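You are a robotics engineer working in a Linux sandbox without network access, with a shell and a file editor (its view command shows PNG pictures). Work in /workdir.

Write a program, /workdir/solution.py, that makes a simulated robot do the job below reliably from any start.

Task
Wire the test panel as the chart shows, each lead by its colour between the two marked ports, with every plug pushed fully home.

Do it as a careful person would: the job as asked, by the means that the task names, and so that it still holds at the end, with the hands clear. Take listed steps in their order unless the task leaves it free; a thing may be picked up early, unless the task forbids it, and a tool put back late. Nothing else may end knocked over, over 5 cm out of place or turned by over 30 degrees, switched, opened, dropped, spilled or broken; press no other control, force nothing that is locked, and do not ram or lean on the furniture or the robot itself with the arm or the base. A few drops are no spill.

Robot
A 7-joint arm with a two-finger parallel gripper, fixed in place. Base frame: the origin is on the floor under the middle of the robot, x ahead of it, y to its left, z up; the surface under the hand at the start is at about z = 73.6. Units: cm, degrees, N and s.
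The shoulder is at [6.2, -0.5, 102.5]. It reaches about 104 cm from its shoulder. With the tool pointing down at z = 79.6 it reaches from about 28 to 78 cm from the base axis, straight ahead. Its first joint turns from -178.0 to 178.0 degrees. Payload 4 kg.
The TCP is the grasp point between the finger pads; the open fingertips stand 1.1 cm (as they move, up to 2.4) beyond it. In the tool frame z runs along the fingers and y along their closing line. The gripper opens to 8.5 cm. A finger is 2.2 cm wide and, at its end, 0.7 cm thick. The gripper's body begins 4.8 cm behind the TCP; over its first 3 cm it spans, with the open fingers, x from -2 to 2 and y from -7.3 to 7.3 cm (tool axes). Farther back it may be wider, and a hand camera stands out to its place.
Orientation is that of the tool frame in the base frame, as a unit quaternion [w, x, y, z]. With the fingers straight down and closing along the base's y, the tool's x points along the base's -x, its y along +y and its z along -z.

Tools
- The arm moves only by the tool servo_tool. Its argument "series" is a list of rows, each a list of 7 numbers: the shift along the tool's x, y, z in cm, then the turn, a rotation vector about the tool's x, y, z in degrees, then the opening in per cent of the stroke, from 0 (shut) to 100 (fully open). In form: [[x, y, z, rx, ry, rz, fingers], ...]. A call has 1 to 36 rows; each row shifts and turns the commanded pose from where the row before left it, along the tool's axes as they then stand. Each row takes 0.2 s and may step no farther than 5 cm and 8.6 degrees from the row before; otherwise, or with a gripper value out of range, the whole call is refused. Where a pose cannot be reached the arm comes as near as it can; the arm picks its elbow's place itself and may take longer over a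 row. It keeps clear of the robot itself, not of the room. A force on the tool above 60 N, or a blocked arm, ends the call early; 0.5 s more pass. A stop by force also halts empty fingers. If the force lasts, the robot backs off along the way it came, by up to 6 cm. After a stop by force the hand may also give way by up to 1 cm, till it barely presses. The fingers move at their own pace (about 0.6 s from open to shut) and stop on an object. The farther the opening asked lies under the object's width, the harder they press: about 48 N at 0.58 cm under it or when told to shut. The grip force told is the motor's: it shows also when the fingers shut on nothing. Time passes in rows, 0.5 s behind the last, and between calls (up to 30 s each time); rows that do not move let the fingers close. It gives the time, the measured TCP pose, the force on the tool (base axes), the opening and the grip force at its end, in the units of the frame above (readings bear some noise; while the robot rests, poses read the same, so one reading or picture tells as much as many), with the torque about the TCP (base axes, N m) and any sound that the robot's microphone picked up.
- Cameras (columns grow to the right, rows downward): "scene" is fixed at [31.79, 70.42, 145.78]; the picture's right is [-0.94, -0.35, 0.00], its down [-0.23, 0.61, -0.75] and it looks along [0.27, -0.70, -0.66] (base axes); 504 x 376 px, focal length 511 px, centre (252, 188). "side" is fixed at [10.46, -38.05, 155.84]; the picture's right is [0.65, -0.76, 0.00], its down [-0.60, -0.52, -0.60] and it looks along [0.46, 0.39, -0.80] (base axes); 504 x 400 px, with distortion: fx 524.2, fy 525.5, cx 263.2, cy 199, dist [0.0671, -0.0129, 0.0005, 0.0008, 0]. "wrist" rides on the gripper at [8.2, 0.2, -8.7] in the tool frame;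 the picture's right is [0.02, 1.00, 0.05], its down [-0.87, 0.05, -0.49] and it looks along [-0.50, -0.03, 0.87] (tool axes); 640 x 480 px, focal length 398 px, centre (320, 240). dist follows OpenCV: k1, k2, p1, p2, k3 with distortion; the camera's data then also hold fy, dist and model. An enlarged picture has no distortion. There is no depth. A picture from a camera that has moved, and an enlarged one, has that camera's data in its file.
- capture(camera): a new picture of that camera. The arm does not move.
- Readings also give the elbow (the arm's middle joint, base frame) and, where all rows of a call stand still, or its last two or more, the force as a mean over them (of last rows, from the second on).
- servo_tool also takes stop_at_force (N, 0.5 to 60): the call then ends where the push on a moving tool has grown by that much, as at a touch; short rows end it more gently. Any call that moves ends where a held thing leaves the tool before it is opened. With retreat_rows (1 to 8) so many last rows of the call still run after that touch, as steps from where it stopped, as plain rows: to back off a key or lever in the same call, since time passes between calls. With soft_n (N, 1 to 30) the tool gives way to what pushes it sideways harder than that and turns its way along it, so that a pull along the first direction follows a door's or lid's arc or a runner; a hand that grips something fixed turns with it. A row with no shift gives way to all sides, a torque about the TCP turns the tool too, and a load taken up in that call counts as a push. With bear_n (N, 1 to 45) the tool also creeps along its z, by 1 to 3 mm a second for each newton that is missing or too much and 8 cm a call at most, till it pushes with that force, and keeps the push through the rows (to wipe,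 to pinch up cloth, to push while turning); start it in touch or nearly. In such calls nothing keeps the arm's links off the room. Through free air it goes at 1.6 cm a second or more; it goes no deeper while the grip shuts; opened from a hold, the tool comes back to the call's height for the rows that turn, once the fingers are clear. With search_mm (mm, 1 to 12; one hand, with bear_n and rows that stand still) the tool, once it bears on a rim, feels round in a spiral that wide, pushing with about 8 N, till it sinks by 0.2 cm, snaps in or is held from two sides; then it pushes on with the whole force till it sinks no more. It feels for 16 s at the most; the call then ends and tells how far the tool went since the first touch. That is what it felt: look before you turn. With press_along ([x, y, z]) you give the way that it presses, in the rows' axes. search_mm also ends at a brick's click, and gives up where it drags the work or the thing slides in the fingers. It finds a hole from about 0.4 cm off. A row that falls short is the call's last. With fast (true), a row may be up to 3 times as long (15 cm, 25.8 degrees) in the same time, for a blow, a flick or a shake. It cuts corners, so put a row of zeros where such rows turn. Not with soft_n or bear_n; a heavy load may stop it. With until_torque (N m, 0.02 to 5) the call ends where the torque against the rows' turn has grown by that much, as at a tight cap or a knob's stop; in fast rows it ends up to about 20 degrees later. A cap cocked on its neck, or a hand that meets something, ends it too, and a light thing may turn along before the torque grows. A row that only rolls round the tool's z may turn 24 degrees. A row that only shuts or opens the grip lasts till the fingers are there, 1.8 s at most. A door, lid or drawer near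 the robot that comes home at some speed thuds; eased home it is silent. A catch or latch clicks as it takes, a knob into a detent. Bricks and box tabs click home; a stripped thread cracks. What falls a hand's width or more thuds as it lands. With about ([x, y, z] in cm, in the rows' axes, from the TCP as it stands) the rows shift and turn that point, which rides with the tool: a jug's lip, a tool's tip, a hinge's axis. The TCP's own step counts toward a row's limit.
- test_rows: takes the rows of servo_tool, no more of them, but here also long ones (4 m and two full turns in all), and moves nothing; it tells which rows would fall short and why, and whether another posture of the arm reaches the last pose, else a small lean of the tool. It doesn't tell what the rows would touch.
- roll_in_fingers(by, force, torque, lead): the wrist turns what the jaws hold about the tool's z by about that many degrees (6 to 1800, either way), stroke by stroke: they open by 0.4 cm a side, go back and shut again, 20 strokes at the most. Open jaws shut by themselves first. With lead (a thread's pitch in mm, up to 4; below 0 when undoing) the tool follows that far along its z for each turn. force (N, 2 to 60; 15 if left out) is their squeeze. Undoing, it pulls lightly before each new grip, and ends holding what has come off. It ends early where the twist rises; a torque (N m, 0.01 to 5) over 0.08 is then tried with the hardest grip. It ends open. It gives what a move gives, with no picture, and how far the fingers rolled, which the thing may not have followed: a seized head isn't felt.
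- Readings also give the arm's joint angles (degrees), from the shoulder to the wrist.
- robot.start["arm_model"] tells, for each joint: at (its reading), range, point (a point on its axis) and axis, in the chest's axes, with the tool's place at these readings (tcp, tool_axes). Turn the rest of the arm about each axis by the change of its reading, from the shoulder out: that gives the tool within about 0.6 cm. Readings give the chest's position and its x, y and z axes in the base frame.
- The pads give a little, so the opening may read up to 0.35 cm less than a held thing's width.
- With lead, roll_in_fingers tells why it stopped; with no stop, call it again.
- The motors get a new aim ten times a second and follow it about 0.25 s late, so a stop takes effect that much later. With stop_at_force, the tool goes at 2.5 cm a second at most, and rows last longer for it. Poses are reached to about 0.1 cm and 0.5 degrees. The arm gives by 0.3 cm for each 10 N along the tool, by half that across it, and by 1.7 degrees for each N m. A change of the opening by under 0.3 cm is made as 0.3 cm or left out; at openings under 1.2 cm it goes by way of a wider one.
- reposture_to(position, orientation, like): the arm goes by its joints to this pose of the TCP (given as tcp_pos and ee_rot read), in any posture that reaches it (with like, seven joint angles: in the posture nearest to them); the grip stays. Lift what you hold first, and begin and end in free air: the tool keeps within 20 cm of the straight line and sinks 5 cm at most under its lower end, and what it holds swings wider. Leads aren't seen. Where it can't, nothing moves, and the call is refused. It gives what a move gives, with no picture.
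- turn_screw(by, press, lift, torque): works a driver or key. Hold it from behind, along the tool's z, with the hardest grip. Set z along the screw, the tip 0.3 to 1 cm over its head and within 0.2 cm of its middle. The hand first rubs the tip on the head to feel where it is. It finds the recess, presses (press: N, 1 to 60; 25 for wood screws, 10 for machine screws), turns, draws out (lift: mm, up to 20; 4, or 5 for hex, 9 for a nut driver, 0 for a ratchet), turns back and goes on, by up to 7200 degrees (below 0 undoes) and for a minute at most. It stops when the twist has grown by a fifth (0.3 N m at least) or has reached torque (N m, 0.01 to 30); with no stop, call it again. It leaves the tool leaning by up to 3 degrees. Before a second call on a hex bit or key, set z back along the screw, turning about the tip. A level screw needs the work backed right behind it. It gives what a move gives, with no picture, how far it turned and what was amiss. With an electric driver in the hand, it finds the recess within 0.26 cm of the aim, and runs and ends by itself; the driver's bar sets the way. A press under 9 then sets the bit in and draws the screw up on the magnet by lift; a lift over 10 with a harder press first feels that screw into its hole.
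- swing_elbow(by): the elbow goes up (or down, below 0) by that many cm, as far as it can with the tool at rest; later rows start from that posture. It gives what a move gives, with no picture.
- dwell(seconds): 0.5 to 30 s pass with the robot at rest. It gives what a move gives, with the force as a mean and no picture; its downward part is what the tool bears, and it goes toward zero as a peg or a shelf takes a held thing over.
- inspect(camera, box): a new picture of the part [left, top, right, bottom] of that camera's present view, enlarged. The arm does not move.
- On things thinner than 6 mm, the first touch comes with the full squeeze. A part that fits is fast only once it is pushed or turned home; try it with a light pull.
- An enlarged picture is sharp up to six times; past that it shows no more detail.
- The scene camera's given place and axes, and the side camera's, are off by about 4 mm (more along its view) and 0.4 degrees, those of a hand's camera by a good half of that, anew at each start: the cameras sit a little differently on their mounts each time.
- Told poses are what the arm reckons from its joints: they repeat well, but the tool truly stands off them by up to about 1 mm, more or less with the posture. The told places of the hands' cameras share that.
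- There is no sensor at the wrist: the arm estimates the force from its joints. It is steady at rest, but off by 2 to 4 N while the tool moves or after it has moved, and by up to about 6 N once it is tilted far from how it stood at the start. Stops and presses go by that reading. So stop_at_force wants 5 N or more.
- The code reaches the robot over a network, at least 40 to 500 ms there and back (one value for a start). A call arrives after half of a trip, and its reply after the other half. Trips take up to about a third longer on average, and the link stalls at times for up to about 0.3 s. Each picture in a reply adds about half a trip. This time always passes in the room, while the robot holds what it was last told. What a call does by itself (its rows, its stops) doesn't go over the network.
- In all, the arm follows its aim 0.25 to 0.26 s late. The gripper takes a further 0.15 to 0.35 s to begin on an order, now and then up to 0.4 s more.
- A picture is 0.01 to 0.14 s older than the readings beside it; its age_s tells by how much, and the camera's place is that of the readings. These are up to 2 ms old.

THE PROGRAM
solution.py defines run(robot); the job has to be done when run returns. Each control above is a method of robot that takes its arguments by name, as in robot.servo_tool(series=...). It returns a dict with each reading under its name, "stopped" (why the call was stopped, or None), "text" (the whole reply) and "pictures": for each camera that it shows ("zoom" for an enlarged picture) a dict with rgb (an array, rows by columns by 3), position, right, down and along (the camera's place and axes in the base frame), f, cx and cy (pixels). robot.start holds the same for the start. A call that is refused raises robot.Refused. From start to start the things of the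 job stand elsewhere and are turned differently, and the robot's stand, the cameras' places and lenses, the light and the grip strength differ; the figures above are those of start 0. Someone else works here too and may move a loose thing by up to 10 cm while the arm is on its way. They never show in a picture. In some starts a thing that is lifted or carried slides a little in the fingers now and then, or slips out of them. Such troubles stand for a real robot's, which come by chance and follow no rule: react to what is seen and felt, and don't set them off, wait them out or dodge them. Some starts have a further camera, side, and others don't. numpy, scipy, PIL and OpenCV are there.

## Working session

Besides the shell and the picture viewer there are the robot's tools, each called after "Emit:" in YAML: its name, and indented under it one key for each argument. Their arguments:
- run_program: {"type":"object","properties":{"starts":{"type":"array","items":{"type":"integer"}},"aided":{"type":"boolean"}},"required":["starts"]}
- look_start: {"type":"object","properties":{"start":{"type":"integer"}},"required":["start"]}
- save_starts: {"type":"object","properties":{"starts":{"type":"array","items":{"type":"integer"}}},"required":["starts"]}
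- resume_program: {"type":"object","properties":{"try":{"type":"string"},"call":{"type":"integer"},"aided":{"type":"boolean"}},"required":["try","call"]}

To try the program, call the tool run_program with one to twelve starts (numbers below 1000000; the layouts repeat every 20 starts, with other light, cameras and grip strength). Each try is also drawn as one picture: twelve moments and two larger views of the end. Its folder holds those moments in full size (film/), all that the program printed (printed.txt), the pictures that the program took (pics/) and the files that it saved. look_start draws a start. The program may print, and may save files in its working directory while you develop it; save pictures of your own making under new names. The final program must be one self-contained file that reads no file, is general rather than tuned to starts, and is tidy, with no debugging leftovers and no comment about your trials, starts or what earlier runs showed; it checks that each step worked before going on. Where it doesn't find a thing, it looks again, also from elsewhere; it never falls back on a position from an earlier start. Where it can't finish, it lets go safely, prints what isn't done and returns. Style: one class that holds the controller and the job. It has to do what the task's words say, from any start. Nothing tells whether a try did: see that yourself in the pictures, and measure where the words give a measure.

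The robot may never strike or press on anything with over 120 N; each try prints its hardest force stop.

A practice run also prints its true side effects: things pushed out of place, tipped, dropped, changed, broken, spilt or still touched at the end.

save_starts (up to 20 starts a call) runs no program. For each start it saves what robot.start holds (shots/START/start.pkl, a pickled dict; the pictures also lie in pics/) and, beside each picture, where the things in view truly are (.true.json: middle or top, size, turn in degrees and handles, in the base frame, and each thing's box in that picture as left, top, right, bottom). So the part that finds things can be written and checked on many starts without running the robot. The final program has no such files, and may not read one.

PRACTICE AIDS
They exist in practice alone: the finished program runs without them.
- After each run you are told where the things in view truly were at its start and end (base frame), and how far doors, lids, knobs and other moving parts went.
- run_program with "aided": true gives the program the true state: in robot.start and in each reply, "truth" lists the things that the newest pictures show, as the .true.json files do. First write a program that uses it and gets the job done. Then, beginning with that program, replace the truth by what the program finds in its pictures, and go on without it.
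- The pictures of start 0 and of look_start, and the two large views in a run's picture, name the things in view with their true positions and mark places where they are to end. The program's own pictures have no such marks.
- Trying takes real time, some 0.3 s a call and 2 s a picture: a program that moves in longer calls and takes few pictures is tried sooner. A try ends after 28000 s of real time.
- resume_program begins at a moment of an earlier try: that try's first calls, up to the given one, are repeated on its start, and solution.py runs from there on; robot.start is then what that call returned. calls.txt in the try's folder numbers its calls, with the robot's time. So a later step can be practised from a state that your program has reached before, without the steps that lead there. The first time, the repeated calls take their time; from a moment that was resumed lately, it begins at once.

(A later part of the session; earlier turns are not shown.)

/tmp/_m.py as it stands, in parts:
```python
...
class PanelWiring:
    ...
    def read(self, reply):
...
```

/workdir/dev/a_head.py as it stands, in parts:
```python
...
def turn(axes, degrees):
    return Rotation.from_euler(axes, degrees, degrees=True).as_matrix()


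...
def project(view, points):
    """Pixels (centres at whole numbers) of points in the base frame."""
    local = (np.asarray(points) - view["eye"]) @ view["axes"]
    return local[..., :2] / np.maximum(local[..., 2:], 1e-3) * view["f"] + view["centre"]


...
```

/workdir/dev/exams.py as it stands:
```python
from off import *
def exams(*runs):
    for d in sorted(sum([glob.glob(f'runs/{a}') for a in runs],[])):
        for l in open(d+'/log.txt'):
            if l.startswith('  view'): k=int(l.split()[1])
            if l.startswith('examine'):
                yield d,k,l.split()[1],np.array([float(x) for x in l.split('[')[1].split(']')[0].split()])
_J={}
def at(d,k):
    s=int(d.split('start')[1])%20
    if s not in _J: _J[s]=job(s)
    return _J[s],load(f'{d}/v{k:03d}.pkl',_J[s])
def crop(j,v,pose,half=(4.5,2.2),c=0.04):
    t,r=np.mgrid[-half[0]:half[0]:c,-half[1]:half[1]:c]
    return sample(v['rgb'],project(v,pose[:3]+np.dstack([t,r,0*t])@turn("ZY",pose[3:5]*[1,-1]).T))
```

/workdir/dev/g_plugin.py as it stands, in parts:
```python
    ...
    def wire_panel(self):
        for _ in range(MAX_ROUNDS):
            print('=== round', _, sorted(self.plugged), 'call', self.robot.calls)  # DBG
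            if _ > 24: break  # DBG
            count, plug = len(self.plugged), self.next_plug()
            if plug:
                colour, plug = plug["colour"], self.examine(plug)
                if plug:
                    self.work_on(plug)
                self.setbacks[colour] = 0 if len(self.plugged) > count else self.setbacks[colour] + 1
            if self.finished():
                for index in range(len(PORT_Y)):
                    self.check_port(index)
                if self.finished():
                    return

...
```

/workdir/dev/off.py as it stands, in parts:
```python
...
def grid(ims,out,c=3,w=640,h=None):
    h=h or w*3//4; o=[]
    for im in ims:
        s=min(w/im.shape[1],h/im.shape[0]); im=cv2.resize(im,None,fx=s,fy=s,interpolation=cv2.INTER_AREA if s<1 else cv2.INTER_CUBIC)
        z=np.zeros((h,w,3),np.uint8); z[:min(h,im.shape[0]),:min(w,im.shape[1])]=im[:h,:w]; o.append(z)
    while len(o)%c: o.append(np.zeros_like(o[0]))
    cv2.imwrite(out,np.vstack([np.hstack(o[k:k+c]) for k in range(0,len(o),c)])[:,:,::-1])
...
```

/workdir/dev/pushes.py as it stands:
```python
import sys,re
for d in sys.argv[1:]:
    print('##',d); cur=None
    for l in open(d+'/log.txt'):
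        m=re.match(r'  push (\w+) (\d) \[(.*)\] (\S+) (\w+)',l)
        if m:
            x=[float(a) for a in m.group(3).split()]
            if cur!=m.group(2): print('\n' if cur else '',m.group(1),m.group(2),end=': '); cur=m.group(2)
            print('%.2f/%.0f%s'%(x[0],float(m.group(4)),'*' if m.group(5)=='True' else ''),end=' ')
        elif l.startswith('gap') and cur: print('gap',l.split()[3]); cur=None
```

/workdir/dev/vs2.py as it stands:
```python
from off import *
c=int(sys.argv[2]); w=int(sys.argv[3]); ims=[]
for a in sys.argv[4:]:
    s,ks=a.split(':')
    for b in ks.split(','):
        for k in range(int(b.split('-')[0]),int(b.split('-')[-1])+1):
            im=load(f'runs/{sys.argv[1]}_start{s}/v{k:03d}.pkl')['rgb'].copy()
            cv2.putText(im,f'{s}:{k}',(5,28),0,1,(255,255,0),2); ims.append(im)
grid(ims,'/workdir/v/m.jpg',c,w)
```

Emit:
run_program:
  starts: [10,35,36,38,39,22,24,29,46,41,45,51]
  aided: true

```text
start 10: the program ran to its end; ended at 801 s after 298 calls; force stops 0; side effects: none; picture: runs/014_start10/film.png
truly, at the start (base frame, cm): black patch lead middle [52.6, -12.8, 74.3]; black patch plug middle [46.4, 0.0, 74.6], turned -165.0 degrees; black patch plug middle [56.6, 1.0, 74.6], turned 148.0 degrees; white patch lead middle [59.2, -15.7, 74.3]; white patch plug middle [58.4, -5.4, 74.6], turned 178.0 degrees; white patch plug middle [62.0, -7.1, 74.6], turned 165.0 degrees; red patch lead middle [59.5, 9.4, 74.3]; red patch plug middle [49.9, 8.4, 74.6], turned -97.0 degrees; red patch plug middle [50.3, 12.8, 74.7], turned -99.0 degrees; blue patch lead middle [36.8, -22.7, 74.2]; blue patch plug middle [39.4, -8.4, 74.6], turned 154.0 degrees; blue patch plug middle [42.8, -10.5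, 74.6], turned 153.0 degrees
truly, at the end (base frame, cm): black patch lead middle [61.8, 21.9, 75.3]; black patch plug middle [70.5, 8.8, 78.1], turned 83.0 degrees; black patch plug middle [72.7, 33.0, 78.2], turned 85.0 degrees; white patch lead middle [64.3, 20.5, 77.0]; white patch plug middle [72.0, 23.4, 78.2], turned -95.0 degrees; white patch plug middle [71.2, 13.7, 78.2], turned 84.0 degrees; red patch lead middle [63.4, -5.4, 75.8]; red patch plug middle [68.9, -10.8, 78.2], turned -95.0 degrees; red patch plug middle [69.8, -1.1, 78.2], turned 84.0 degrees; blue patch lead middle [59.6, -11.9, 76.2]; blue patch plug middle [68.0, -20.4, 78.2], turned 87.0 degrees; blue patch plug middle [70.2, 3.8, 78.2], turned 84.0 degrees; test panel middle [77.9, 5.6, 78.5], turned -95.0 degrees

start 35: the program ran to its end; ended at 922 s after 347 calls; force stops 0; side effects: none; picture: runs/014_start35/film.png
truly, at the start (base frame, cm): black patch lead middle [57.8, -11.0, 74.0]; black patch plug middle [58.9, -1.7, 74.3], turned 164.0 degrees; black patch plug middle [66.3, 2.8, 74.2], turned 142.0 degrees; white patch lead middle [61.2, -24.8, 74.5]; white patch plug middle [58.4, -15.6, 74.3], turned -160.0 degrees; white patch plug middle [62.7, -15.3, 74.2], turned -176.0 degrees; red patch lead middle [58.4, 8.2, 74.0]; red patch plug middle [48.8, 6.1, 74.2], turned -98.0 degrees; red patch plug middle [50.1, 14.8, 74.3], turned -124.0 degrees; blue patch lead middle [50.0, -14.7, 74.0]; blue patch plug middle [50.4, 0.2, 74.2], turned 153.0 degrees; blue patch plug middle [49.8, -4.6, 74.3], turned -34.0 degrees; test panel middle [77.3, 7.6, 78.0], turned -93.0 degrees
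truly, at the end (base frame, cm): black patch lead middle [59.4, 21.6, 75.9]; black patch plug middle [70.6, 10.2, 77.6], turned 78.0 degrees; black patch plug middle [71.5, 33.5, 77.7], turned 86.0 degrees; white patch lead middle [66.9, 21.4, 76.3]; white patch plug middle [71.4, 24.2, 77.7], turned -92.0 degrees; white patch plug middle [71.1, 14.9, 77.7], turned 87.0 degrees; red patch lead middle [63.3, -4.6, 75.7]; red patch plug middle [70.2, -8.5, 77.7], turned 88.0 degrees; red patch plug middle [70.5, 0.8, 77.7], turned 88.0 degrees; blue patch lead middle [64.0, -7.9, 75.6]; blue patch plug middle [70.7, 5.5, 77.7], turned 87.0 degrees; blue patch plug middle [69.7, -17.7, 77.7], turned -94.0 degrees; test panel middle [77.9, 7.6, 78.0], turned -92.0 degrees

start 36: the program ran to its end; ended at 665 s after 279 calls; force stops 0; side effects: none; picture: runs/014_start36/film.png
truly, at the start (base frame, cm): black patch lead middle [52.4, -8.2, 74.1]; black patch plug middle [46.8, 3.7, 74.1], turned -172.0 degrees; black patch plug middle [50.2, 4.7, 74.1], turned 158.0 degrees; white patch lead middle [55.2, -8.3, 74.3]; white patch plug middle [60.2, 1.6, 74.1], turned 142.0 degrees; white patch plug middle [63.1, -4.8, 74.1], turned 148.0 degrees; red patch lead middle [60.6, 8.6, 74.1]; red patch plug middle [50.0, 9.4, 74.1], turned -101.0 degrees; red patch plug middle [53.5, 13.9, 74.1], turned -103.0 degrees; blue patch lead middle [37.3, -12.6, 73.7]; blue patch plug middle [40.7, 3.7, 74.1], turned 164.0 degrees; blue patch plug middle [42.1, -3.0, 74.1], turned 150.0 degrees
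truly, at the end (base frame, cm): black patch lead middle [63.9, 24.7, 74.9]; black patch plug middle [71.3, 10.9, 77.6], turned 76.0 degrees; black patch plug middle [76.4, 34.5, 77.6], turned 78.0 degrees; white patch lead middle [65.3, 22.2, 76.2]; white patch plug middle [72.6, 15.6, 77.6], turned 77.0 degrees; white patch plug middle [74.6, 25.1, 77.6], turned 78.0 degrees; red patch lead middle [61.4, -3.5, 76.7]; red patch plug middle [69.4, 1.2, 77.6], turned 77.0 degrees; red patch plug middle [67.3, -8.3, 77.7], turned 78.0 degrees; blue patch lead middle [58.3, -8.7, 76.1]; blue patch plug middle [65.3, -17.7, 77.7], turned 80.0 degrees; blue patch plug middle [70.4, 6.0, 77.6], turned 75.0 degrees; test panel middle [78.2, 6.8, 78.0], turned -102.0 degrees

start 38: the program ran to its end; ended at 724 s after 299 calls; force stops 0; side effects: none; picture: runs/014_start38/film.png
truly, at the start (base frame, cm): black patch lead middle [49.4, -4.3, 75.3]; black patch plug middle [55.2, 7.0, 75.6], turned 145.0 degrees; black patch plug middle [57.3, 6.9, 75.6], turned 160.0 degrees; white patch lead middle [50.5, 17.3, 75.3]; white patch plug middle [46.0, 23.7, 75.6], turned -14.0 degrees; white patch plug middle [54.1, 27.7, 75.6], turned 145.0 degrees; red patch lead middle [44.3, 31.9, 76.0]; red patch plug middle [36.8, 31.4, 75.6], turned -149.0 degrees; red patch plug middle [35.3, 36.3, 75.6], turned -105.0 degrees; blue patch lead middle [42.0, 9.8, 75.4]; blue patch plug middle [32.3, 22.1, 75.7], turned -154.0 degrees; blue patch plug middle [34.6, 17.5, 75.6], turned -122.0 degrees
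truly, at the end (base frame, cm): black patch lead middle [46.0, 41.6, 76.1]; black patch plug middle [58.7, 34.9, 78.7], turned 102.0 degrees; black patch plug middle [53.2, 55.3, 78.7], turned 106.0 degrees; white patch lead middle [49.2, 41.0, 76.9]; white patch plug middle [57.8, 39.1, 78.7], turned -33.0 degrees; white patch plug middle [55.6, 47.3, 78.7], turned 105.0 degrees; red patch lead middle [55.7, 19.2, 77.0]; red patch plug middle [63.5, 18.4, 78.7], turned 106.0 degrees; red patch plug middle [61.2, 26.6, 78.7], turned 105.0 degrees; blue patch lead middle [55.6, 16.0, 76.7]; blue patch plug middle [60.1, 30.8, 78.7], turned 105.0 degrees; blue patch plug middle [65.7, 10.3, 78.7], turned 106.0 degrees; test panel middle [65.8, 34.5, 79.0], turned -75.0 degrees

start 39: the program ran to its end; ended at 899 s after 402 calls; force stops 0; side effects: none; picture: runs/014_start39/film.png
truly, at the start (base frame, cm): black patch lead middle [53.3, -7.3, 73.6]; black patch plug middle [51.6, 6.3, 73.9], turned 177.0 degrees; black patch plug middle [55.6, 6.1, 73.9], turned 177.0 degrees; white patch lead middle [53.8, -19.6, 74.0]; white patch plug middle [49.7, -10.9, 73.9], turned -166.0 degrees; white patch plug middle [53.9, -10.1, 73.9], turned -170.0 degrees; red patch lead middle [54.0, 14.2, 73.6]; red patch plug middle [45.4, 13.7, 73.9], turned -105.0 degrees; red patch plug middle [44.5, 16.7, 74.0], turned -104.0 degrees; blue patch lead middle [38.2, -13.0, 73.6]; blue patch plug middle [34.9, -4.0, 73.9], turned -112.0 degrees; blue patch plug middle [33.0, -0.2, 73.9], turned -108.0 degrees; test panel middle [72.1, 10.9, 77.4], turned -97.0 degrees
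truly, at the end (base frame, cm): black patch lead middle [58.4, 24.3, 75.6]; black patch plug middle [68.4, 35.3, 77.0], turned -97.0 degrees; black patch plug middle [65.7, 13.9, 77.1], turned 83.0 degrees; white patch lead middle [58.7, 23.7, 75.7]; white patch plug middle [66.5, 18.2, 77.1], turned 81.0 degrees; white patch plug middle [67.5, 26.8, 77.1], turned 83.0 degrees; red patch lead middle [55.7, 1.8, 75.4]; red patch plug middle [63.8, -3.4, 77.1], turned -97.0 degrees; red patch plug middle [64.9, 5.2, 77.1], turned 83.0 degrees; blue patch lead middle [54.1, -0.1, 76.0]; blue patch plug middle [62.8, -11.9, 77.1], turned 82.0 degrees; blue patch plug middle [65.4, 9.6, 77.1], turned 80.0 degrees; test panel middle [72.2, 10.9, 77.4], turned -97.0 degrees

start 22: the program ran to its end; ended at 749 s after 307 calls; force stops 0; side effects: none; picture: runs/014_start22/film.png
truly, at the start (base frame, cm): black patch lead middle [47.7, -2.5, 73.8]; black patch plug middle [46.3, 7.8, 74.2], turned 164.0 degrees; black patch plug middle [56.5, 11.2, 74.1], turned 146.0 degrees; white patch lead middle [58.2, -8.1, 73.9]; white patch plug middle [59.0, 2.2, 74.1], turned 174.0 degrees; white patch plug middle [64.2, -0.8, 74.1], turned 149.0 degrees; red patch lead middle [60.3, 20.2, 74.0]; red patch plug middle [50.4, 16.5, 74.1], turned -80.0 degrees; red patch plug middle [51.4, 21.6, 74.1], turned -84.0 degrees; blue patch lead middle [34.8, -10.8, 73.9]; blue patch plug middle [33.7, -5.6, 74.1], turned -99.0 degrees; blue patch plug middle [35.0, 4.5, 74.2], turned -20.0 degrees
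truly, at the end (base frame, cm): black patch lead middle [62.1, 33.7, 74.9]; black patch plug middle [69.4, 19.8, 77.7], turned 76.0 degrees; black patch plug middle [74.1, 43.3, 77.7], turned 79.0 degrees; white patch lead middle [63.5, 31.3, 76.0]; white patch plug middle [70.6, 24.5, 77.7], turned 78.0 degrees; white patch plug middle [72.5, 33.9, 77.7], turned 79.0 degrees; red patch lead middle [62.0, 4.6, 75.5]; red patch plug middle [67.8, 10.3, 77.7], turned 79.0 degrees; red patch plug middle [65.9, 0.9, 77.7], turned 79.0 degrees; blue patch lead middle [55.3, 1.5, 74.9]; blue patch plug middle [68.7, 15.0, 77.7], turned -99.0 degrees; blue patch plug middle [64.1, -8.4, 77.7], turned 79.0 degrees; test panel middle [76.3, 16.0, 78.0], turned -101.0 degrees

start 24: the program ran to its end; ended at 691 s after 287 calls; force stops 0; side effects: none; picture: runs/014_start24/film.png
truly, at the start (base frame, cm): black patch lead middle [43.2, -1.9, 73.7]; black patch plug middle [44.2, 11.9, 73.9], turned 166.0 degrees; black patch plug middle [48.1, 10.9, 73.9], turned 166.0 degrees; white patch lead middle [65.6, 4.4, 73.9]; white patch plug middle [59.8, 11.2, 73.9], turned -173.0 degrees; white patch plug middle [67.9, 15.5, 74.0], turned 170.0 degrees; red patch lead middle [56.0, 21.5, 74.2]; red patch plug middle [49.1, 15.9, 73.9], turned -52.0 degrees; red patch plug middle [45.5, 22.9, 73.9], turned -73.0 degrees; blue patch lead middle [50.1, -12.6, 73.6]; blue patch plug middle [42.9, 0.3, 73.9], turned -168.0 degrees; blue patch plug middle [50.5, -1.6, 73.9], turned 145.0 degrees
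truly, at the end (base frame, cm): black patch lead middle [54.3, 36.7, 74.9]; black patch plug middle [65.2, 48.9, 77.2], turned 96.0 degrees; black patch plug middle [67.9, 26.7, 77.2], turned 95.0 degrees; white patch lead middle [59.0, 34.9, 75.6]; white patch plug middle [67.6, 31.3, 77.2], turned 96.0 degrees; white patch plug middle [66.5, 40.2, 77.3], turned 97.0 degrees; red patch lead middle [63.1, 11.1, 75.7]; red patch plug middle [69.2, 17.7, 77.2], turned 96.0 degrees; red patch plug middle [70.3, 8.8, 77.3], turned 97.0 degrees; blue patch lead middle [65.1, 6.0, 75.6]; blue patch plug middle [71.4, 0.0, 77.3], turned -94.0 degrees; blue patch plug middle [68.7, 22.2, 77.3], turned 83.0 degrees; test panel middle [75.2, 25.3, 77.6], turned -83.0 degrees

start 29: the program ran to its end; ended at 755 s after 297 calls; force stops 0; side effects: none; picture: runs/014_start29/film.png
truly, at the start (base frame, cm): black patch lead middle [42.5, 1.5, 74.3]; black patch plug middle [43.2, 15.4, 74.6], turned 163.0 degrees; black patch plug middle [46.1, 12.6, 74.6], turned -150.0 degrees; white patch lead middle [63.7, 4.6, 74.4]; white patch plug middle [55.7, 8.8, 74.6], turned 38.0 degrees; white patch plug middle [60.0, 14.9, 74.6], turned -136.0 degrees; red patch lead middle [57.8, 26.7, 75.0]; red patch plug middle [48.3, 22.5, 74.6], turned -101.0 degrees; red patch plug middle [49.0, 30.4, 74.6], turned -83.0 degrees; blue patch lead middle [36.9, -2.5, 74.4]; blue patch plug middle [39.2, 11.0, 74.6], turned 167.0 degrees; blue patch plug middle [43.2, 10.4, 74.6], turned 168.0 degrees
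truly, at the end (base frame, cm): black patch lead middle [61.4, 30.3, 76.3]; black patch plug middle [69.4, 21.8, 78.1], turned 83.0 degrees; black patch plug middle [71.5, 45.0, 78.1], turned 86.0 degrees; white patch lead middle [62.9, 31.0, 76.2]; white patch plug middle [70.9, 35.8, 78.1], turned -95.0 degrees; white patch plug middle [70.0, 26.5, 78.1], turned 84.0 degrees; red patch lead middle [60.9, 7.2, 76.7]; red patch plug middle [68.7, 12.4, 78.1], turned 84.0 degrees; red patch plug middle [67.9, 3.1, 78.1], turned 85.0 degrees; blue patch lead middle [58.9, 11.2, 75.6]; blue patch plug middle [69.2, 17.1, 78.1], turned 84.0 degrees; blue patch plug middle [67.1, -6.1, 78.1], turned 84.0 degrees; test panel middle [76.5, 18.8, 78.4], turned -95.0 degrees

start 46: the program ran to its end; ended at 1098 s after 431 calls; force stops 0; side effects: none; picture: runs/014_start46/film.png
truly, at the start (base frame, cm): black patch lead middle [51.1, -15.3, 74.7]; black patch plug middle [55.1, -2.1, 74.9], turned 152.0 degrees; black patch plug middle [58.7, -3.9, 74.9], turned 153.0 degrees; white patch lead middle [45.7, -14.9, 74.8]; white patch plug middle [41.9, -5.5, 74.9], turned -175.0 degrees; white patch plug middle [49.4, -5.5, 74.9], turned 180.0 degrees; red patch lead middle [52.6, 2.4, 75.2]; red patch plug middle [42.8, 3.6, 74.9], turned -122.0 degrees; red patch plug middle [44.5, 5.7, 74.9], turned -101.0 degrees; blue patch lead middle [33.6, -25.1, 74.6]; blue patch plug middle [30.3, -12.4, 74.9], turned -179.0 degrees; blue patch plug middle [32.1, -10.7, 74.9], turned -160.0 degrees
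truly, at the end (base frame, cm): black patch lead middle [60.6, 16.5, 77.3]; black patch plug middle [70.8, 29.1, 78.3], turned -96.0 degrees; black patch plug middle [65.9, 6.6, 78.4], turned -103.0 degrees; white patch lead middle [59.5, 15.7, 76.3]; white patch plug middle [69.1, 20.2, 78.3], turned 77.0 degrees; white patch plug middle [67.1, 11.2, 78.3], turned 76.0 degrees; red patch lead middle [55.4, -6.4, 76.6]; red patch plug middle [62.1, -11.5, 78.3], turned 77.0 degrees; red patch plug middle [64.1, -2.5, 78.3], turned 78.0 degrees; blue patch lead middle [50.4, -7.4, 75.7]; blue patch plug middle [65.1, 2.0, 78.3], turned 77.0 degrees; blue patch plug middle [60.1, -20.5, 78.3], turned 77.0 degrees; test panel middle [72.5, 2.8, 78.6], turned -102.0 degrees

start 41: the program ran to its end; ended at 937 s after 424 calls; force stops 0; side effects: none; picture: runs/014_start41/film.png
truly, at the start (base frame, cm): black patch lead middle [50.5, 14.7, 75.3]; black patch plug middle [45.4, 27.3, 75.5], turned -168.0 degrees; black patch plug middle [49.7, 28.4, 75.7], turned -159.0 degrees; white patch lead middle [61.8, 6.9, 75.2]; white patch plug middle [55.4, 14.0, 75.5], turned -150.0 degrees; white patch plug middle [59.0, 15.9, 75.6], turned -157.0 degrees; red patch lead middle [48.0, 26.2, 75.2]; red patch plug middle [41.3, 28.4, 75.5], turned -133.0 degrees; red patch plug middle [39.8, 31.3, 75.5], turned 50.0 degrees; blue patch lead middle [41.2, 1.3, 75.2]; blue patch plug middle [31.9, 9.7, 75.5], turned -151.0 degrees; blue patch plug middle [32.0, 13.1, 75.5], turned -136.0 degrees; test panel middle [64.9, 39.9, 79.0], turned -79.0 degrees
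truly, at the end (base frame, cm): black patch lead middle [45.3, 49.2, 76.2]; black patch plug middle [57.8, 40.7, 78.7], turned 98.0 degrees; black patch plug middle [53.5, 62.1, 78.7], turned 100.0 degrees; white patch lead middle [48.5, 49.1, 76.9]; white patch plug middle [57.1, 45.1, 78.7], turned 101.0 degrees; white patch plug middle [55.4, 53.7, 78.7], turned 101.0 degrees; red patch lead middle [53.7, 25.8, 77.7]; red patch plug middle [59.7, 32.1, 78.7], turned 99.0 degrees; red patch plug middle [61.4, 23.5, 78.7], turned 101.0 degrees; blue patch lead middle [54.5, 19.8, 76.3]; blue patch plug middle [63.1, 15.0, 78.7], turned 100.0 degrees; blue patch plug middle [58.8, 36.4, 78.7], turned 101.0 degrees; test panel middle [64.9, 39.9, 79.0], turned -79.0 degrees

start 45: the program ran to its end; ended at 1590 s after 628 calls; force stops 0; side effects: none; picture: runs/014_start45/film.png
truly, at the start (base frame, cm): black patch lead middle [45.5, -16.2, 73.5]; black patch plug middle [44.5, -4.6, 73.8], turned -172.0 degrees; black patch plug middle [51.6, -1.8, 73.8], turned 166.0 degrees; white patch lead middle [49.8, -21.7, 73.5]; white patch plug middle [51.6, -11.7, 73.8], turned 154.0 degrees; white patch plug middle [54.6, -13.9, 73.8], turned 155.0 degrees; red patch lead middle [53.2, 3.1, 73.6]; red patch plug middle [46.6, 7.7, 73.8], turned -140.0 degrees; red patch plug middle [44.0, 6.7, 73.8], turned -121.0 degrees; blue patch lead middle [34.4, -9.9, 73.5]; blue patch plug middle [32.6, 1.3, 73.8], turned -155.0 degrees; blue patch plug middle [39.1, 4.2, 73.8], turned 127.0 degrees; test panel middle [72.1, 7.8, 77.6], turned -99.0 degrees
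truly, at the end (base frame, cm): black patch lead middle [55.3, 25.8, 74.6]; black patch plug middle [69.1, 35.1, 77.3], turned 75.0 degrees; black patch plug middle [65.2, 11.5, 77.3], turned 77.0 degrees; white patch lead middle [59.5, 23.4, 76.1]; white patch plug middle [67.8, 25.7, 77.3], turned -99.0 degrees; white patch plug middle [66.2, 16.2, 77.3], turned 80.0 degrees; red patch lead middle [54.5, -1.4, 76.2]; red patch plug middle [63.8, 1.8, 77.3], turned -89.0 degrees; red patch plug middle [62.3, -7.6, 77.3], turned 80.0 degrees; blue patch lead middle [51.3, -5.4, 74.3]; blue patch plug middle [64.6, 6.6, 77.3], turned 79.0 degrees; blue patch plug middle [60.7, -17.0, 77.3], turned 79.0 degrees; test panel middle [72.2, 7.8, 77.6], turned -99.0 degrees

start 51: the program ran to its end; ended at 768 s after 334 calls; force stops 0; side effects: none; picture: runs/014_start51/film.png
truly, at the start (base frame, cm): black patch lead middle [23.6, -44.9, 74.0]; black patch plug middle [36.6, -41.3, 74.3], turned 86.0 degrees; black patch plug middle [37.6, -45.1, 74.3], turned 98.0 degrees; white patch lead middle [24.1, -54.3, 74.3]; white patch plug middle [26.9, -45.0, 74.3], turned 158.0 degrees; white patch plug middle [30.9, -47.6, 74.4], turned 145.0 degrees; red patch lead middle [40.6, -38.2, 74.4]; red patch plug middle [32.8, -33.3, 74.4], turned -109.0 degrees; red patch plug middle [42.9, -27.1, 74.3], turned 176.0 degrees; blue patch lead middle [19.5, -43.4, 74.0]; blue patch plug middle [29.3, -32.2, 74.3], turned 111.0 degrees; blue patch plug middle [31.1, -37.3, 74.3], turned 140.0 degrees
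truly, at the end (base frame, cm): black patch lead middle [48.7, -38.5, 75.8]; black patch plug middle [68.4, -36.4, 77.6], turned 29.0 degrees; black patch plug middle [48.8, -47.5, 77.6], turned 20.0 degrees; white patch lead middle [51.5, -36.7, 75.6]; white patch plug middle [60.8, -41.0, 77.6], turned 30.0 degrees; white patch plug middle [53.0, -45.5, 77.6], turned 29.0 degrees; red patch lead middle [35.8, -48.1, 76.2]; red patch plug middle [41.1, -52.3, 77.6], turned 29.0 degrees; red patch plug middle [33.2, -56.7, 77.6], turned 30.0 degrees; blue patch lead middle [26.8, -50.6, 76.1]; blue patch plug middle [25.5, -61.1, 77.6], turned 30.0 degrees; blue patch plug middle [45.0, -50.0, 77.6], turned 29.0 degrees; test panel middle [50.4, -54.8, 77.9], turned -150.0 degrees
```

```bash
cd /workdir && ./br2 runs/014_*
```

```text
##### runs/014_start10
 survey 44 0.012 chart8
ok2 r1 c54 v19: s1 ex-white shift [-5.  7.] 2
ok1 ok5 ok6 ok3 ok0 ok4 ok7 ALLOK
##### runs/014_start22
 survey 45 0.023 chart8
ok2 r1 c53 v19: s1 ex-white shift [-7.  4.] 2
ok1 ok5 ok6 ok3 ok0 ok4 r8 c256 v54: s1 ex-blue G(0.4,0.1) P(7 n8 max9) ok7
ALLOK
##### runs/014_start24
 survey 40 0.016 chart8 chart8 chart8
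ok2 ok1 ok5 ok6 ok3 ok0 ok4 ok7 ALLOK
##### runs/014_start29
 survey 44 0.017 chart8
ok2 ok1 ok4 r3 c111 v30: s1 ex-blue shift [11. -5.] 3
r4 c127 v33: POSTURE s1 ex-blue P(7 n8 max7) ok7
ok5 ok6 ok3 r8 c250 v54: s1 ex-black P(0 n4 max7) gap0=-0.11/0.56
ALLOK
##### runs/014_start35
 survey 40 0.019 chart8
ok2 r1 c52 v19: s1 ex-white shift [-3.  4.] 2
ok1 ok5 r4 c127 v33: s1 ex-red P(6 n8 max10 end0.4 snap) ok6
ok3 r6 c190 v44: s1 ex-black shift [-12.   3.] 17 G(0.9,0.2)
r7 c208 v48: s1 ex-black shift [-0.  8.] 4 G(0.4,0.0)
r8 c224 v51: s1 ex-black SLID54 [-0.2 -0.  -0.1  6.1] P(0 n4 max5 end0.4 snap) ok0
ok4 r10 c284 v62: s1 ex-blue shift [-4. -7.] 2
r11 c300 v65: s1 ex-blue P(7 n4 max4 end0.6 snap) T! T(0.4,-0.1,0.8) ok7 ok0 ok1 ok2 ok3 ok4 ok5 ok6 gap7=0.03/0.98 END [0, 1, 2, 3, 4, 5, 6, 7] real 1432.215342283249
##### runs/014_start36
 survey 41 0.018 chart8
ok2 ok1 ok5 ok6 ok3 ok0 ok4 ok7 ALLOK
##### runs/014_start38
 survey 45 0.016 chart8
ok2 r1 c53 v19: s1 ex-white shift [-7.  0.] 4
ok1 ok5 ok6 ok3 ok0 ok4 ok7 ALLOK
##### runs/014_start39
 survey 47 0.014 chart8
r0 c20 v13: s8 ex-red shift [5. 4.] 4 covered
ok5 ok6 ok2 ok1 ok4 r6 c195 v48: s1 OOR OOR ex-blue P(7 n5 max7) ok7
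r7 c240 v61: s2 ex-black shift [-12.  -1.] 1
r8 c267 v68: s2 ex-black shift [-12.  -1.] 6
ok3 r10 c328 v84: s1 ex-black shift [-3. -6.] 5 covered
ok0 ALLOK
##### runs/014_start41
 survey 36 0.018 chart8
ok2 r1 c55 v22: s1 ex-white shift [-5.  4.] 2
r2 c71 v25: s1 ex-white shift [-3.  9.] 1
ok1 r4 c117 v33: s6 ex-black G(0.4,0.3) P(3 n5 max6) ok3
r5 c156 v42: s1 ex-black G(0.5,0.3) P(0 n2 max3) ok0
ok5 ok6 r8 c247 v61: s2 ex-blue G(0.1,0.5)
r9 c267 v68: POSTURE s2 ex-blue shift [5. 0.] 2
ok4 r11 c328 v84: s1 OOR OOR ex-blue shift [10.  1.] 2 OOR OOR OOR OOR OOR G(0.2,4.6)
r12 c359 v95: POSTURE s1 OOR OOR ex-blue G(0.5,0.1) P(7 n5 max11) ok7
ALLOK
##### runs/014_start45
 survey 42 0.015 chart8
ok3 ok0 ok2 ok1 r4 c146 v35: s4 ex-red shift [-1. -9.] 8 G(0.4,-0.0)
r5 c164 v39: POSTURE s4 ex-red shift [ -1. -11.] 8 G(0.4,-0.1)
r6 c183 v43: s4 ex-red shift [ -1. -13.] 9 G(0.4,0.0)
r7 c201 v47: s4 OOR ex-blue P(4 n8 max9) ok4
ok7 r9 c266 v58: s2 ex-red shift [-4. -6.] 8
r10 c282 v61: s2 ex-red G(0.5,0.1) SLID64 [-0.4  0.  -0.2 -5.2] H65(0.1,0.1,0.1,3) P(5 n10 max11) ok5
r11 c319 v67: s1 ex-red shift [-12.   5.] 7 G(0.4,-0.0)
r12 c337 v70: s1 ex-red shift [-12.   5.] 7 G(0.4,-0.0)
r13 c355 v73: s1 ex-red shift [-12.   5.] 8 G(0.4,0.0)
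r14 c373 v76: s1 ex-red shift [-12.   5.] 8 G(0.4,0.1)
r15 c391 v79: s1 ex-red shift [-12.   5.] 8 G(0.4,0.1)
r16 c409 v82: s1 ex-red shift [-12.   5.] 8 G(0.4,-0.0)
r17 c422 v85: s1 ex-red shift [-12.   5.] 9 G(0.4,-0.0)
r18 c440 v88: s1 ex-red shift [-12.   5.] 9 G(0.4,0.0)
r19 c458 v91: s1 ex-red shift [-12.   5.] 9 G(0.4,0.0)
r20 c476 v94: s1 ex-red shift [-12.   5.] 9 G(0.4,0.0)
r21 c489 v97: s1 ex-red shift [-12.   5.] 10 G(0.4,0.0)
r22 c507 v100: s1 ex-red shift [-12.   5.] 10 G(0.4,0.0) HEARD:pop
r23 c525 v103: s2 ex-red G(0.6,0.2) P(6 n8 max11) ok6 ok0 ok1 ok2 ok3 ok4 gap5=1.38/0.15 ok6 ok7
ok5 ALLOK
##### runs/014_start46
 survey 44 0.015 chart8
ok2 ok1 ok3 r3 c116 v30: s1 ex-black shift [-7.  7.] 7 G(0.4,0.0)
r4 c134 v33: s1 ex-black shift [-7.  7.] 7 G(0.4,0.0)
r5 c152 v36: s1 ex-black shift [-7.  7.] 8 G(0.4,0.0)
r6 c170 v39: s1 ex-black shift [-7.  7.] 8 G(0.4,-0.0) HEARD:pop
r7 c188 v42: s5 ex-red shift [ 2. -4.] 4
r8 c206 v46: POSTURE s6 ex-red P(5 n7 max7) ok5
ok6 ok0 r11 c305 v63: s2 OOR ex-blue P(4 n9 max12) ok4
r12 c338 v68: s1 ex-blue G(0.4,0.0) P(7 n4 max9) ok7 ok0 ok1 ok2 gap3=0.77/0.05 ok4 ok5 ok6 ok7
ok3 ALLOK
##### runs/014_start51
 survey 46 0.017 chart8
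ok2 r1 c52 v19: s1 ex-white shift [-2.  8.] 2 G(0.4,0.2)
r2 c68 v22: s1 ex-white G(0.4,0.0) P(1 n4 max4) ok1
ok3 ok0 ok4 ok7 r7 c214 v49: s2 ex-red G(0.5,0.1) P(5 n4 max6) ok5
r8 c242 v54: s1 ex-red shift [ -5. -10.] 2
r9 c258 v57: POSTURE s1 ex-red G(0.7,-0.0) OOR UNFIT FAIL 1.29 None gap6=1.49/0.04
ok6 ALLOK
```

```bash
cd /workdir && cat > dev/gv.py <<'E'
from exams import *
import re
# usage: gv.py run cols width start:round,round
ims=[]
for a in sys.argv[4:]:
    s,rs=a.split(':'); d=f'runs/{sys.argv[1]}_start{s}'; R=open(d+'/log.txt').read().split('=== round ')[1:]
    for r in rs.split(','):
        L=R[int(r)].split('\n'); k=None; pt=None; sh=None
        for l in L:
            if l.startswith('  view') and pt is None and sh is None: k=int(l.split()[1])
            if l.startswith('shift'): sh=np.array([float(x) for x in l.split('[')[1].split(']')[0].split()])
            if l.startswith('grip') and pt is None: pt=np.array([float(x) for x in re.search(r"'point': array\(\[(.*?)\]",l).group(1).split(',')])
        j,v=at(d,k); im=v['rgb'].copy()
        if pt is not None:
            u=tuple(map(int,project(v,pt))); cv2.circle(im,u,9,(255,255,0),2)
            if sh is not None: cv2.arrowedLine(im,u,tuple(map(int,project(v,pt+turn('z',j.heading)[:,:2]@sh))),(0,255,0),1)
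        cv2.putText(im,f'{s} r{r} v{k}',(5,470),0,1,(255,255,0),2); ims.append(im)
grid(ims,'/workdir/v/m.jpg',int(sys.argv[2]),int(sys.argv[3]))
E
./py dev/gv.py 014 4 450 45:4,5,6,9,11,12,16,22 46:3,4,5,6; ./rd 014_start46 4 8,30 170
```

```text
examine black [58.534 0.833 75.427 291.615 -21.541] 0.9671381844743805 height 0.42894142807826485 ('TRUE', array([0.05, 0.01, 0.04, 9.62, -21.54, -20. ]))
shift [-7. 7.] 7 
 . t379.3 [58.44 8.18 83.84] [7.9 -0.1 0.1] F [-0.3 -0.7 0.5] gap 1.56 0.1 J [-20 56 -57 84 -131 -67 -37] 
 . t382.2 [58.43 8.18 78.52] [7.8 -0.1 0.1] F [2.2 0.3 0.9] gap 1.56 0.1 J [-19 60 -54 87 -128 -61 -40] 
 . t384.3 [58.44 8.16 76.83] [7.3 0.5 0.1] F [0.8 -0.7 -0.4] gap 1.56 0.0 J [-19 61 -52 87 -127 -59 -40] 
grip {'cost': 0.41000000000000003, 'place': array([58.475, 8.186, 76.818]), 'attitude': array([7.615, 0. , 0. ]), 'opening': 1.6, 'point': array([58.475, 8.186, 74.538]),
 . t386.3 [58.57 8.17 76.82] [7.3 0.5 0.1] F [1.3 -0.4 -0.8] gap 0.11 77.2 J [-19 61 -52 87 -127 -59 -40] 
 . t388.3 [58.71 8.47 78.7 ] [6.9 0.5 0.1] F [5. -2.1 -1.7] gap 0.11 77.6 J [-19 60 -53 86 -128 -61 -40] stopped in row 3: the force on the tool changed by as much a 
 . t389.6 [58.49 8.22 76.88] [7. 0.4 0.3] F [3. -0.4 1.7] gap 0.11 77.0 J [-19 61 -52 87 -127 -59 -41] 
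 . t391.5 [58.57 8.45 78.41] [6.5 0.4 0.3] F [3.7 -1.1 -1.3] gap 0.11 77.8 J [-19 60 -53 86 -128 -60 -40] stopped in row 2: the force on the tool changed by as much a 
 . t392.7 [58.43 8.21 76.88] [6.7 0.4 0.3] F [1.9 0.7 -0.1] gap 0.11 77.6 J [-19 61 -52 87 -127 -59 -41] 
 . t393.8 [58.45 8.21 77.02] [6.7 0.4 0.3] F [1.6 0.9 -0.4] gap 0.11 78.4 J [-19 60 -52 87 -127 -59 -41] 
 . t395.7 [58.45 8.2 77.01] [6.7 0.4 0.3] F [0.5 1.4 -0.5] gap 2.53 0.1 J [-19 60 -52 87 -127 -59 -41] 
 . t397.1 [58.45 8.14 80.1 ] [6.7 0.4 0.3] F [0.3 -0.5 1.6] gap 2.53 0.0 J [-19 58 -54 86 -130 -62 -39] 
 . t398.7 [56.48 7.88 87.78] [6.7 0.4 0.4] F [-0.1 -1.2 -0.8] gap 2.53 0.2 J [-22 50 -58 87 -136 -68 -37] 
=== round 5 [1, 2, 3] call 152
```

View /workdir/v/m.jpg

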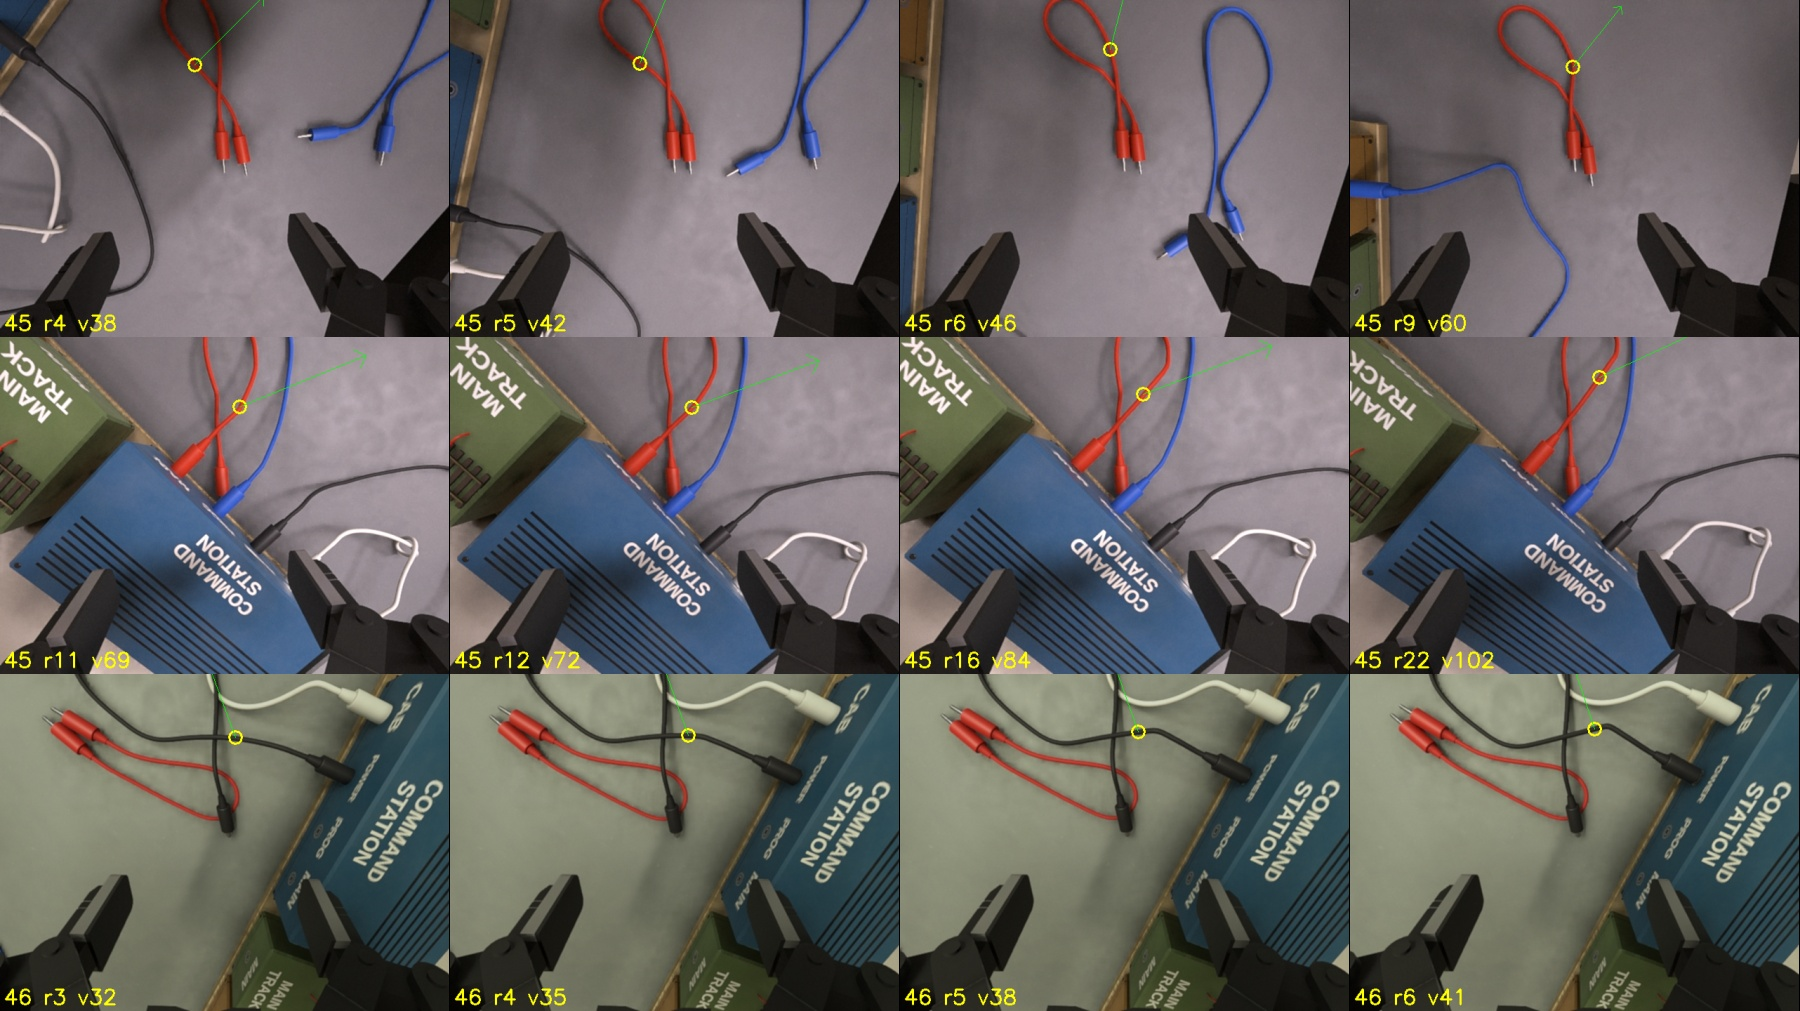

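```bash
cd /workdir && ./rd 014_start41 11 1,60 210 | grep -v "^ view" | cut -c1-190; grep "^scan" runs/014_start41/log.txt | sed 's/array//g; s/  */ /g' | sed -n '1p;9,13p';  grep "^scan" runs/014_start39/log.txt | sed 's/array//g; s/  */ /g' | sed -n '7,11p'; grep chart runs/014_start24/log.txt; ./py dev/pushes.py runs/014_start35 | tail -3
```

```text
=== round 11 [0, 1, 2, 3, 4, 5, 6] call 328
 . t756.0 [46.57 27.66 102.44] [11.4 0.4 -13.1] F [1.1 2.8 -0.9] gap 8.53 0.0 J [12 41 -42 61 -162 -96 -37] 
 . t757.9 [52.24 28.75 102.11] [11.2 -0.2 -5.4] F [-1.2 0.5 -1.1] gap 8.53 0.1 J [14 43 -40 56 -157 -93 -35] 
 . t760.4 [42.58 43.79 102.4 ] [11.1 1. -11. ] F [0.2 0. 0.2] gap 8.53 0.0 J [34 50 -40 42 -159 -101 -50] 
 . t762.3 [47.43 44.43 102.25] [11.4 2.4 -1.9] F [-1.4 1.8 -1. ] gap 8.53 0.1 J [33 49 -39 44 -154 -94 -47] 
 . t766.2 [49.54 12.69 102.26] [11.3 -0.2 -12.9] F [1.8 1.2 -0.2] gap 8.53 0.0 J [-6 37 -42 70 -161 -94 -22] 
 . t768.9 [55.14 13.59 102.36] [10.9 0.3 -5. ] F [0.9 0.6 0.3] gap 8.53 0.0 J [-5 38 -42 65 -158 -89 -21] 
 . t772.6 [37.56 52.81 102.05] [11.2 8.7 -4.9] F [0.4 -0.1 -1.4] gap 8.53 0.0 J [39 49 -44 48 -157 -88 -58] 
 . t774.8 [42.85 54.43 101.53] [11.4 8.3 3.8] F [-0.4 1.5 -0.6] gap 8.53 0.0 J [41 50 -41 44 -151 -84 -57] 
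 . t778.8 [30.92 22.65 102.26] [11.3 0. -13.1] F [2. 1.6 -1. ] gap 8.53 0.1 J [0 22 -52 95 -171 -82 -42] 
 . t784.6 [26.29 2.3 90.66] [160.3 -0. -12.2] F [-1.1 1.2 -2. ] gap 8.53 0.0 J [-71 28 -114 145 -132 -53 84] ['out of reach, approached as far as the arm can: row 20 (row 20: joint 4 at its 
 . t786.1 [26.25 2.65 90.57] [162.3 0.1 -12.2] F [0.5 1.4 0.3] gap 8.53 0.2 J [-73 26 -114 145 -132 -50 87] ['out of reach, approached as far as the arm can: row 1 (row 1: joint 4 at its end
examine blue [26.426 9.057 75.456 189.398 -1.362] 0.9810638898433885 height 0.02628794667037404 ('TRUE', array([-0.04, -0.02, -0.05, 0.4 , -1.36, 0. ]))
shift [10. 1.] 2 
 . t789.6 [24.79 8.8 84.34] [189.4 -0.1 -1. ] F [-0.2 1.9 1.2] gap 2.27 0.1 J [-33 35 -82 144 -125 -44 97] 
 . t791.0 [24.99 8.9 83.36] [189.5 -0.1 -1. ] F [0.8 1.6 -1.3] gap 2.27 0.0 J [-31 43 -86 145 -117 -51 86] ['out of reach, approached as far as the arm can: row 1 (row 1: joint 4 at its end 
 . t792.0 [25.06 8.95 82.89] [189.4 -0. -1. ] F [0.8 1. -1.6] gap 2.27 0.0 J [-30 45 -86 145 -116 -52 84] ['out of reach, approached as far as the arm can: row 1 (row 1: joint 4 at its end (
 . t793.7 [25.12 8.86 82.62] [189.4 0.2 -0.6] F [-0.2 1.9 -1. ] gap 2.27 0.1 J [-29 47 -86 145 -115 -54 83] ['out of reach, approached as far as the arm can: row 1 (row 1: joint 4 at its end
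 . t794.7 [25.2 8.92 82.42] [189.4 0. -0.6] F [0.6 1.7 -0.6] gap 2.27 0.0 J [-29 48 -86 145 -114 -55 83] ['out of reach, approached as far as the arm can: row 1 (row 1: joint 4 at its end (1
 . t796.1 [25.24 8.97 81.96] [189.4 0.2 -0.6] F [-0.1 2.5 -0.2] gap 2.27 0.1 J [-28 50 -86 145 -112 -56 80] ['out of reach, approached as far as the arm can: row 3 (row 3: joint 4 at its end
grip {'cost': 0.20242738789448048, 'place': array([24.865, 8.799, 77.31 ]), 'attitude': array([189.398, 0. , -1.362]), 'opening': 2.249850287343957, 'point': array([24.909, 8.806, 75.419]), 
 . t797.5 [25.25 8.98 81.96] [189.4 0.4 -0.2] F [-0.1 2.1 -0.9] gap 2.66 0.0 J [-28 50 -86 145 -113 -57 81] 
 . t798.9 [25.27 9.01 84.96] [189.4 0.4 -0.3] F [0.4 2.1 -1.5] gap 2.66 0.0 J [-33 47 -93 142 -121 -60 87] 
 . t800.0 [23.44 8.14 88.32] [189.5 0.4 -0.4] F [0.7 1.7 -0.8] gap 2.66 0.1 J [-40 44 -104 142 -130 -63 92] 
=== round 12 [0, 1, 2, 3, 4, 5, 6] call 359
scan [('white', ([ -9. , -24.7]), 121, 1.0), ('red', ([-20.5, -7.1]), 138, 1.0), ('black', ([-16.6, -8.8]), 102, 1.0), ('black', ([-12. , -8.5]), 102, 1.0), ('white', ([ -5. , -23.4]), 117, 1.0), ('red', ([-21.4, -3.6]), 175, 1.0), ('blue', ([-33.1, -20.8]), 135, 0.98), ('blue', ([-34. , -24.3]), 120, 0.71)]
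scan [('blue', ([-33.1, -20.8]), 135, 0.97), ('blue', ([-34. , -24.3]), 120, 0.82)]
scan [('blue', ([-33.1, -20.8]), 135, 0.98), ('blue', ([-34. , -24.3]), 120, 0.77)]
scan [('blue', ([-27.9, -20.4]), 134, 0.98), ('blue', ([-34.1, -24.3]), 119, 0.74)]
scan [('blue', ([-39.7, -23.7]), 190, 0.99)]
scan [('blue', ([-39.7, -23.7]), 190, 0.99)]
scan [('blue', ([-39.9, -13.5]), 209, 1.0)]
scan [('black', ([ -6.4, -11.9]), 327, 0.88), ('black', ([-10.4, 11.4]), 101, 0.72)]
scan [('black', ([-12.5, -12.6]), 327, 1.0), ('black', ([-10.3, 11.6]), 97, 0.72)]
scan [('black', ([-24.7, -13.9]), 326, 1.0), ('black', ([-10.1, 12.1]), 72, 0.73)]
scan [('black', ([-9.8, 12.5]), 70, 0.77)]
chart ['black', 'blue', 'blue', 'black', 'blue', 'red', 'red', 'blue']
chart ['black', 'white', 'blue', 'black', 'blue', 'red', 'red', 'blue']
chart ['black', 'white', 'white', 'black', 'blue', 'red', 'red', 'blue']
 black 0: -0.30/3 -0.17/5 0.04/4* 0.36/1* gap -0.121
 blue 4: -0.40/-0 -0.33/6 -0.27/4 -0.13/6 0.05/6* 0.19/5* gap -0.06
 blue 7: -0.10/4 0.15/3 0.32/3 0.59/3* gap 0.023
```

```bash
cd /workdir && grep -B1 "^chart" runs/014_start24/log.txt | grep view; ./py dev/vs2.py 014 3 520 41:92,94 39:56,84 24:12 35:46
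```

```text
  view 12 call 20
  view 14 call 23
  view 16 call 26
```

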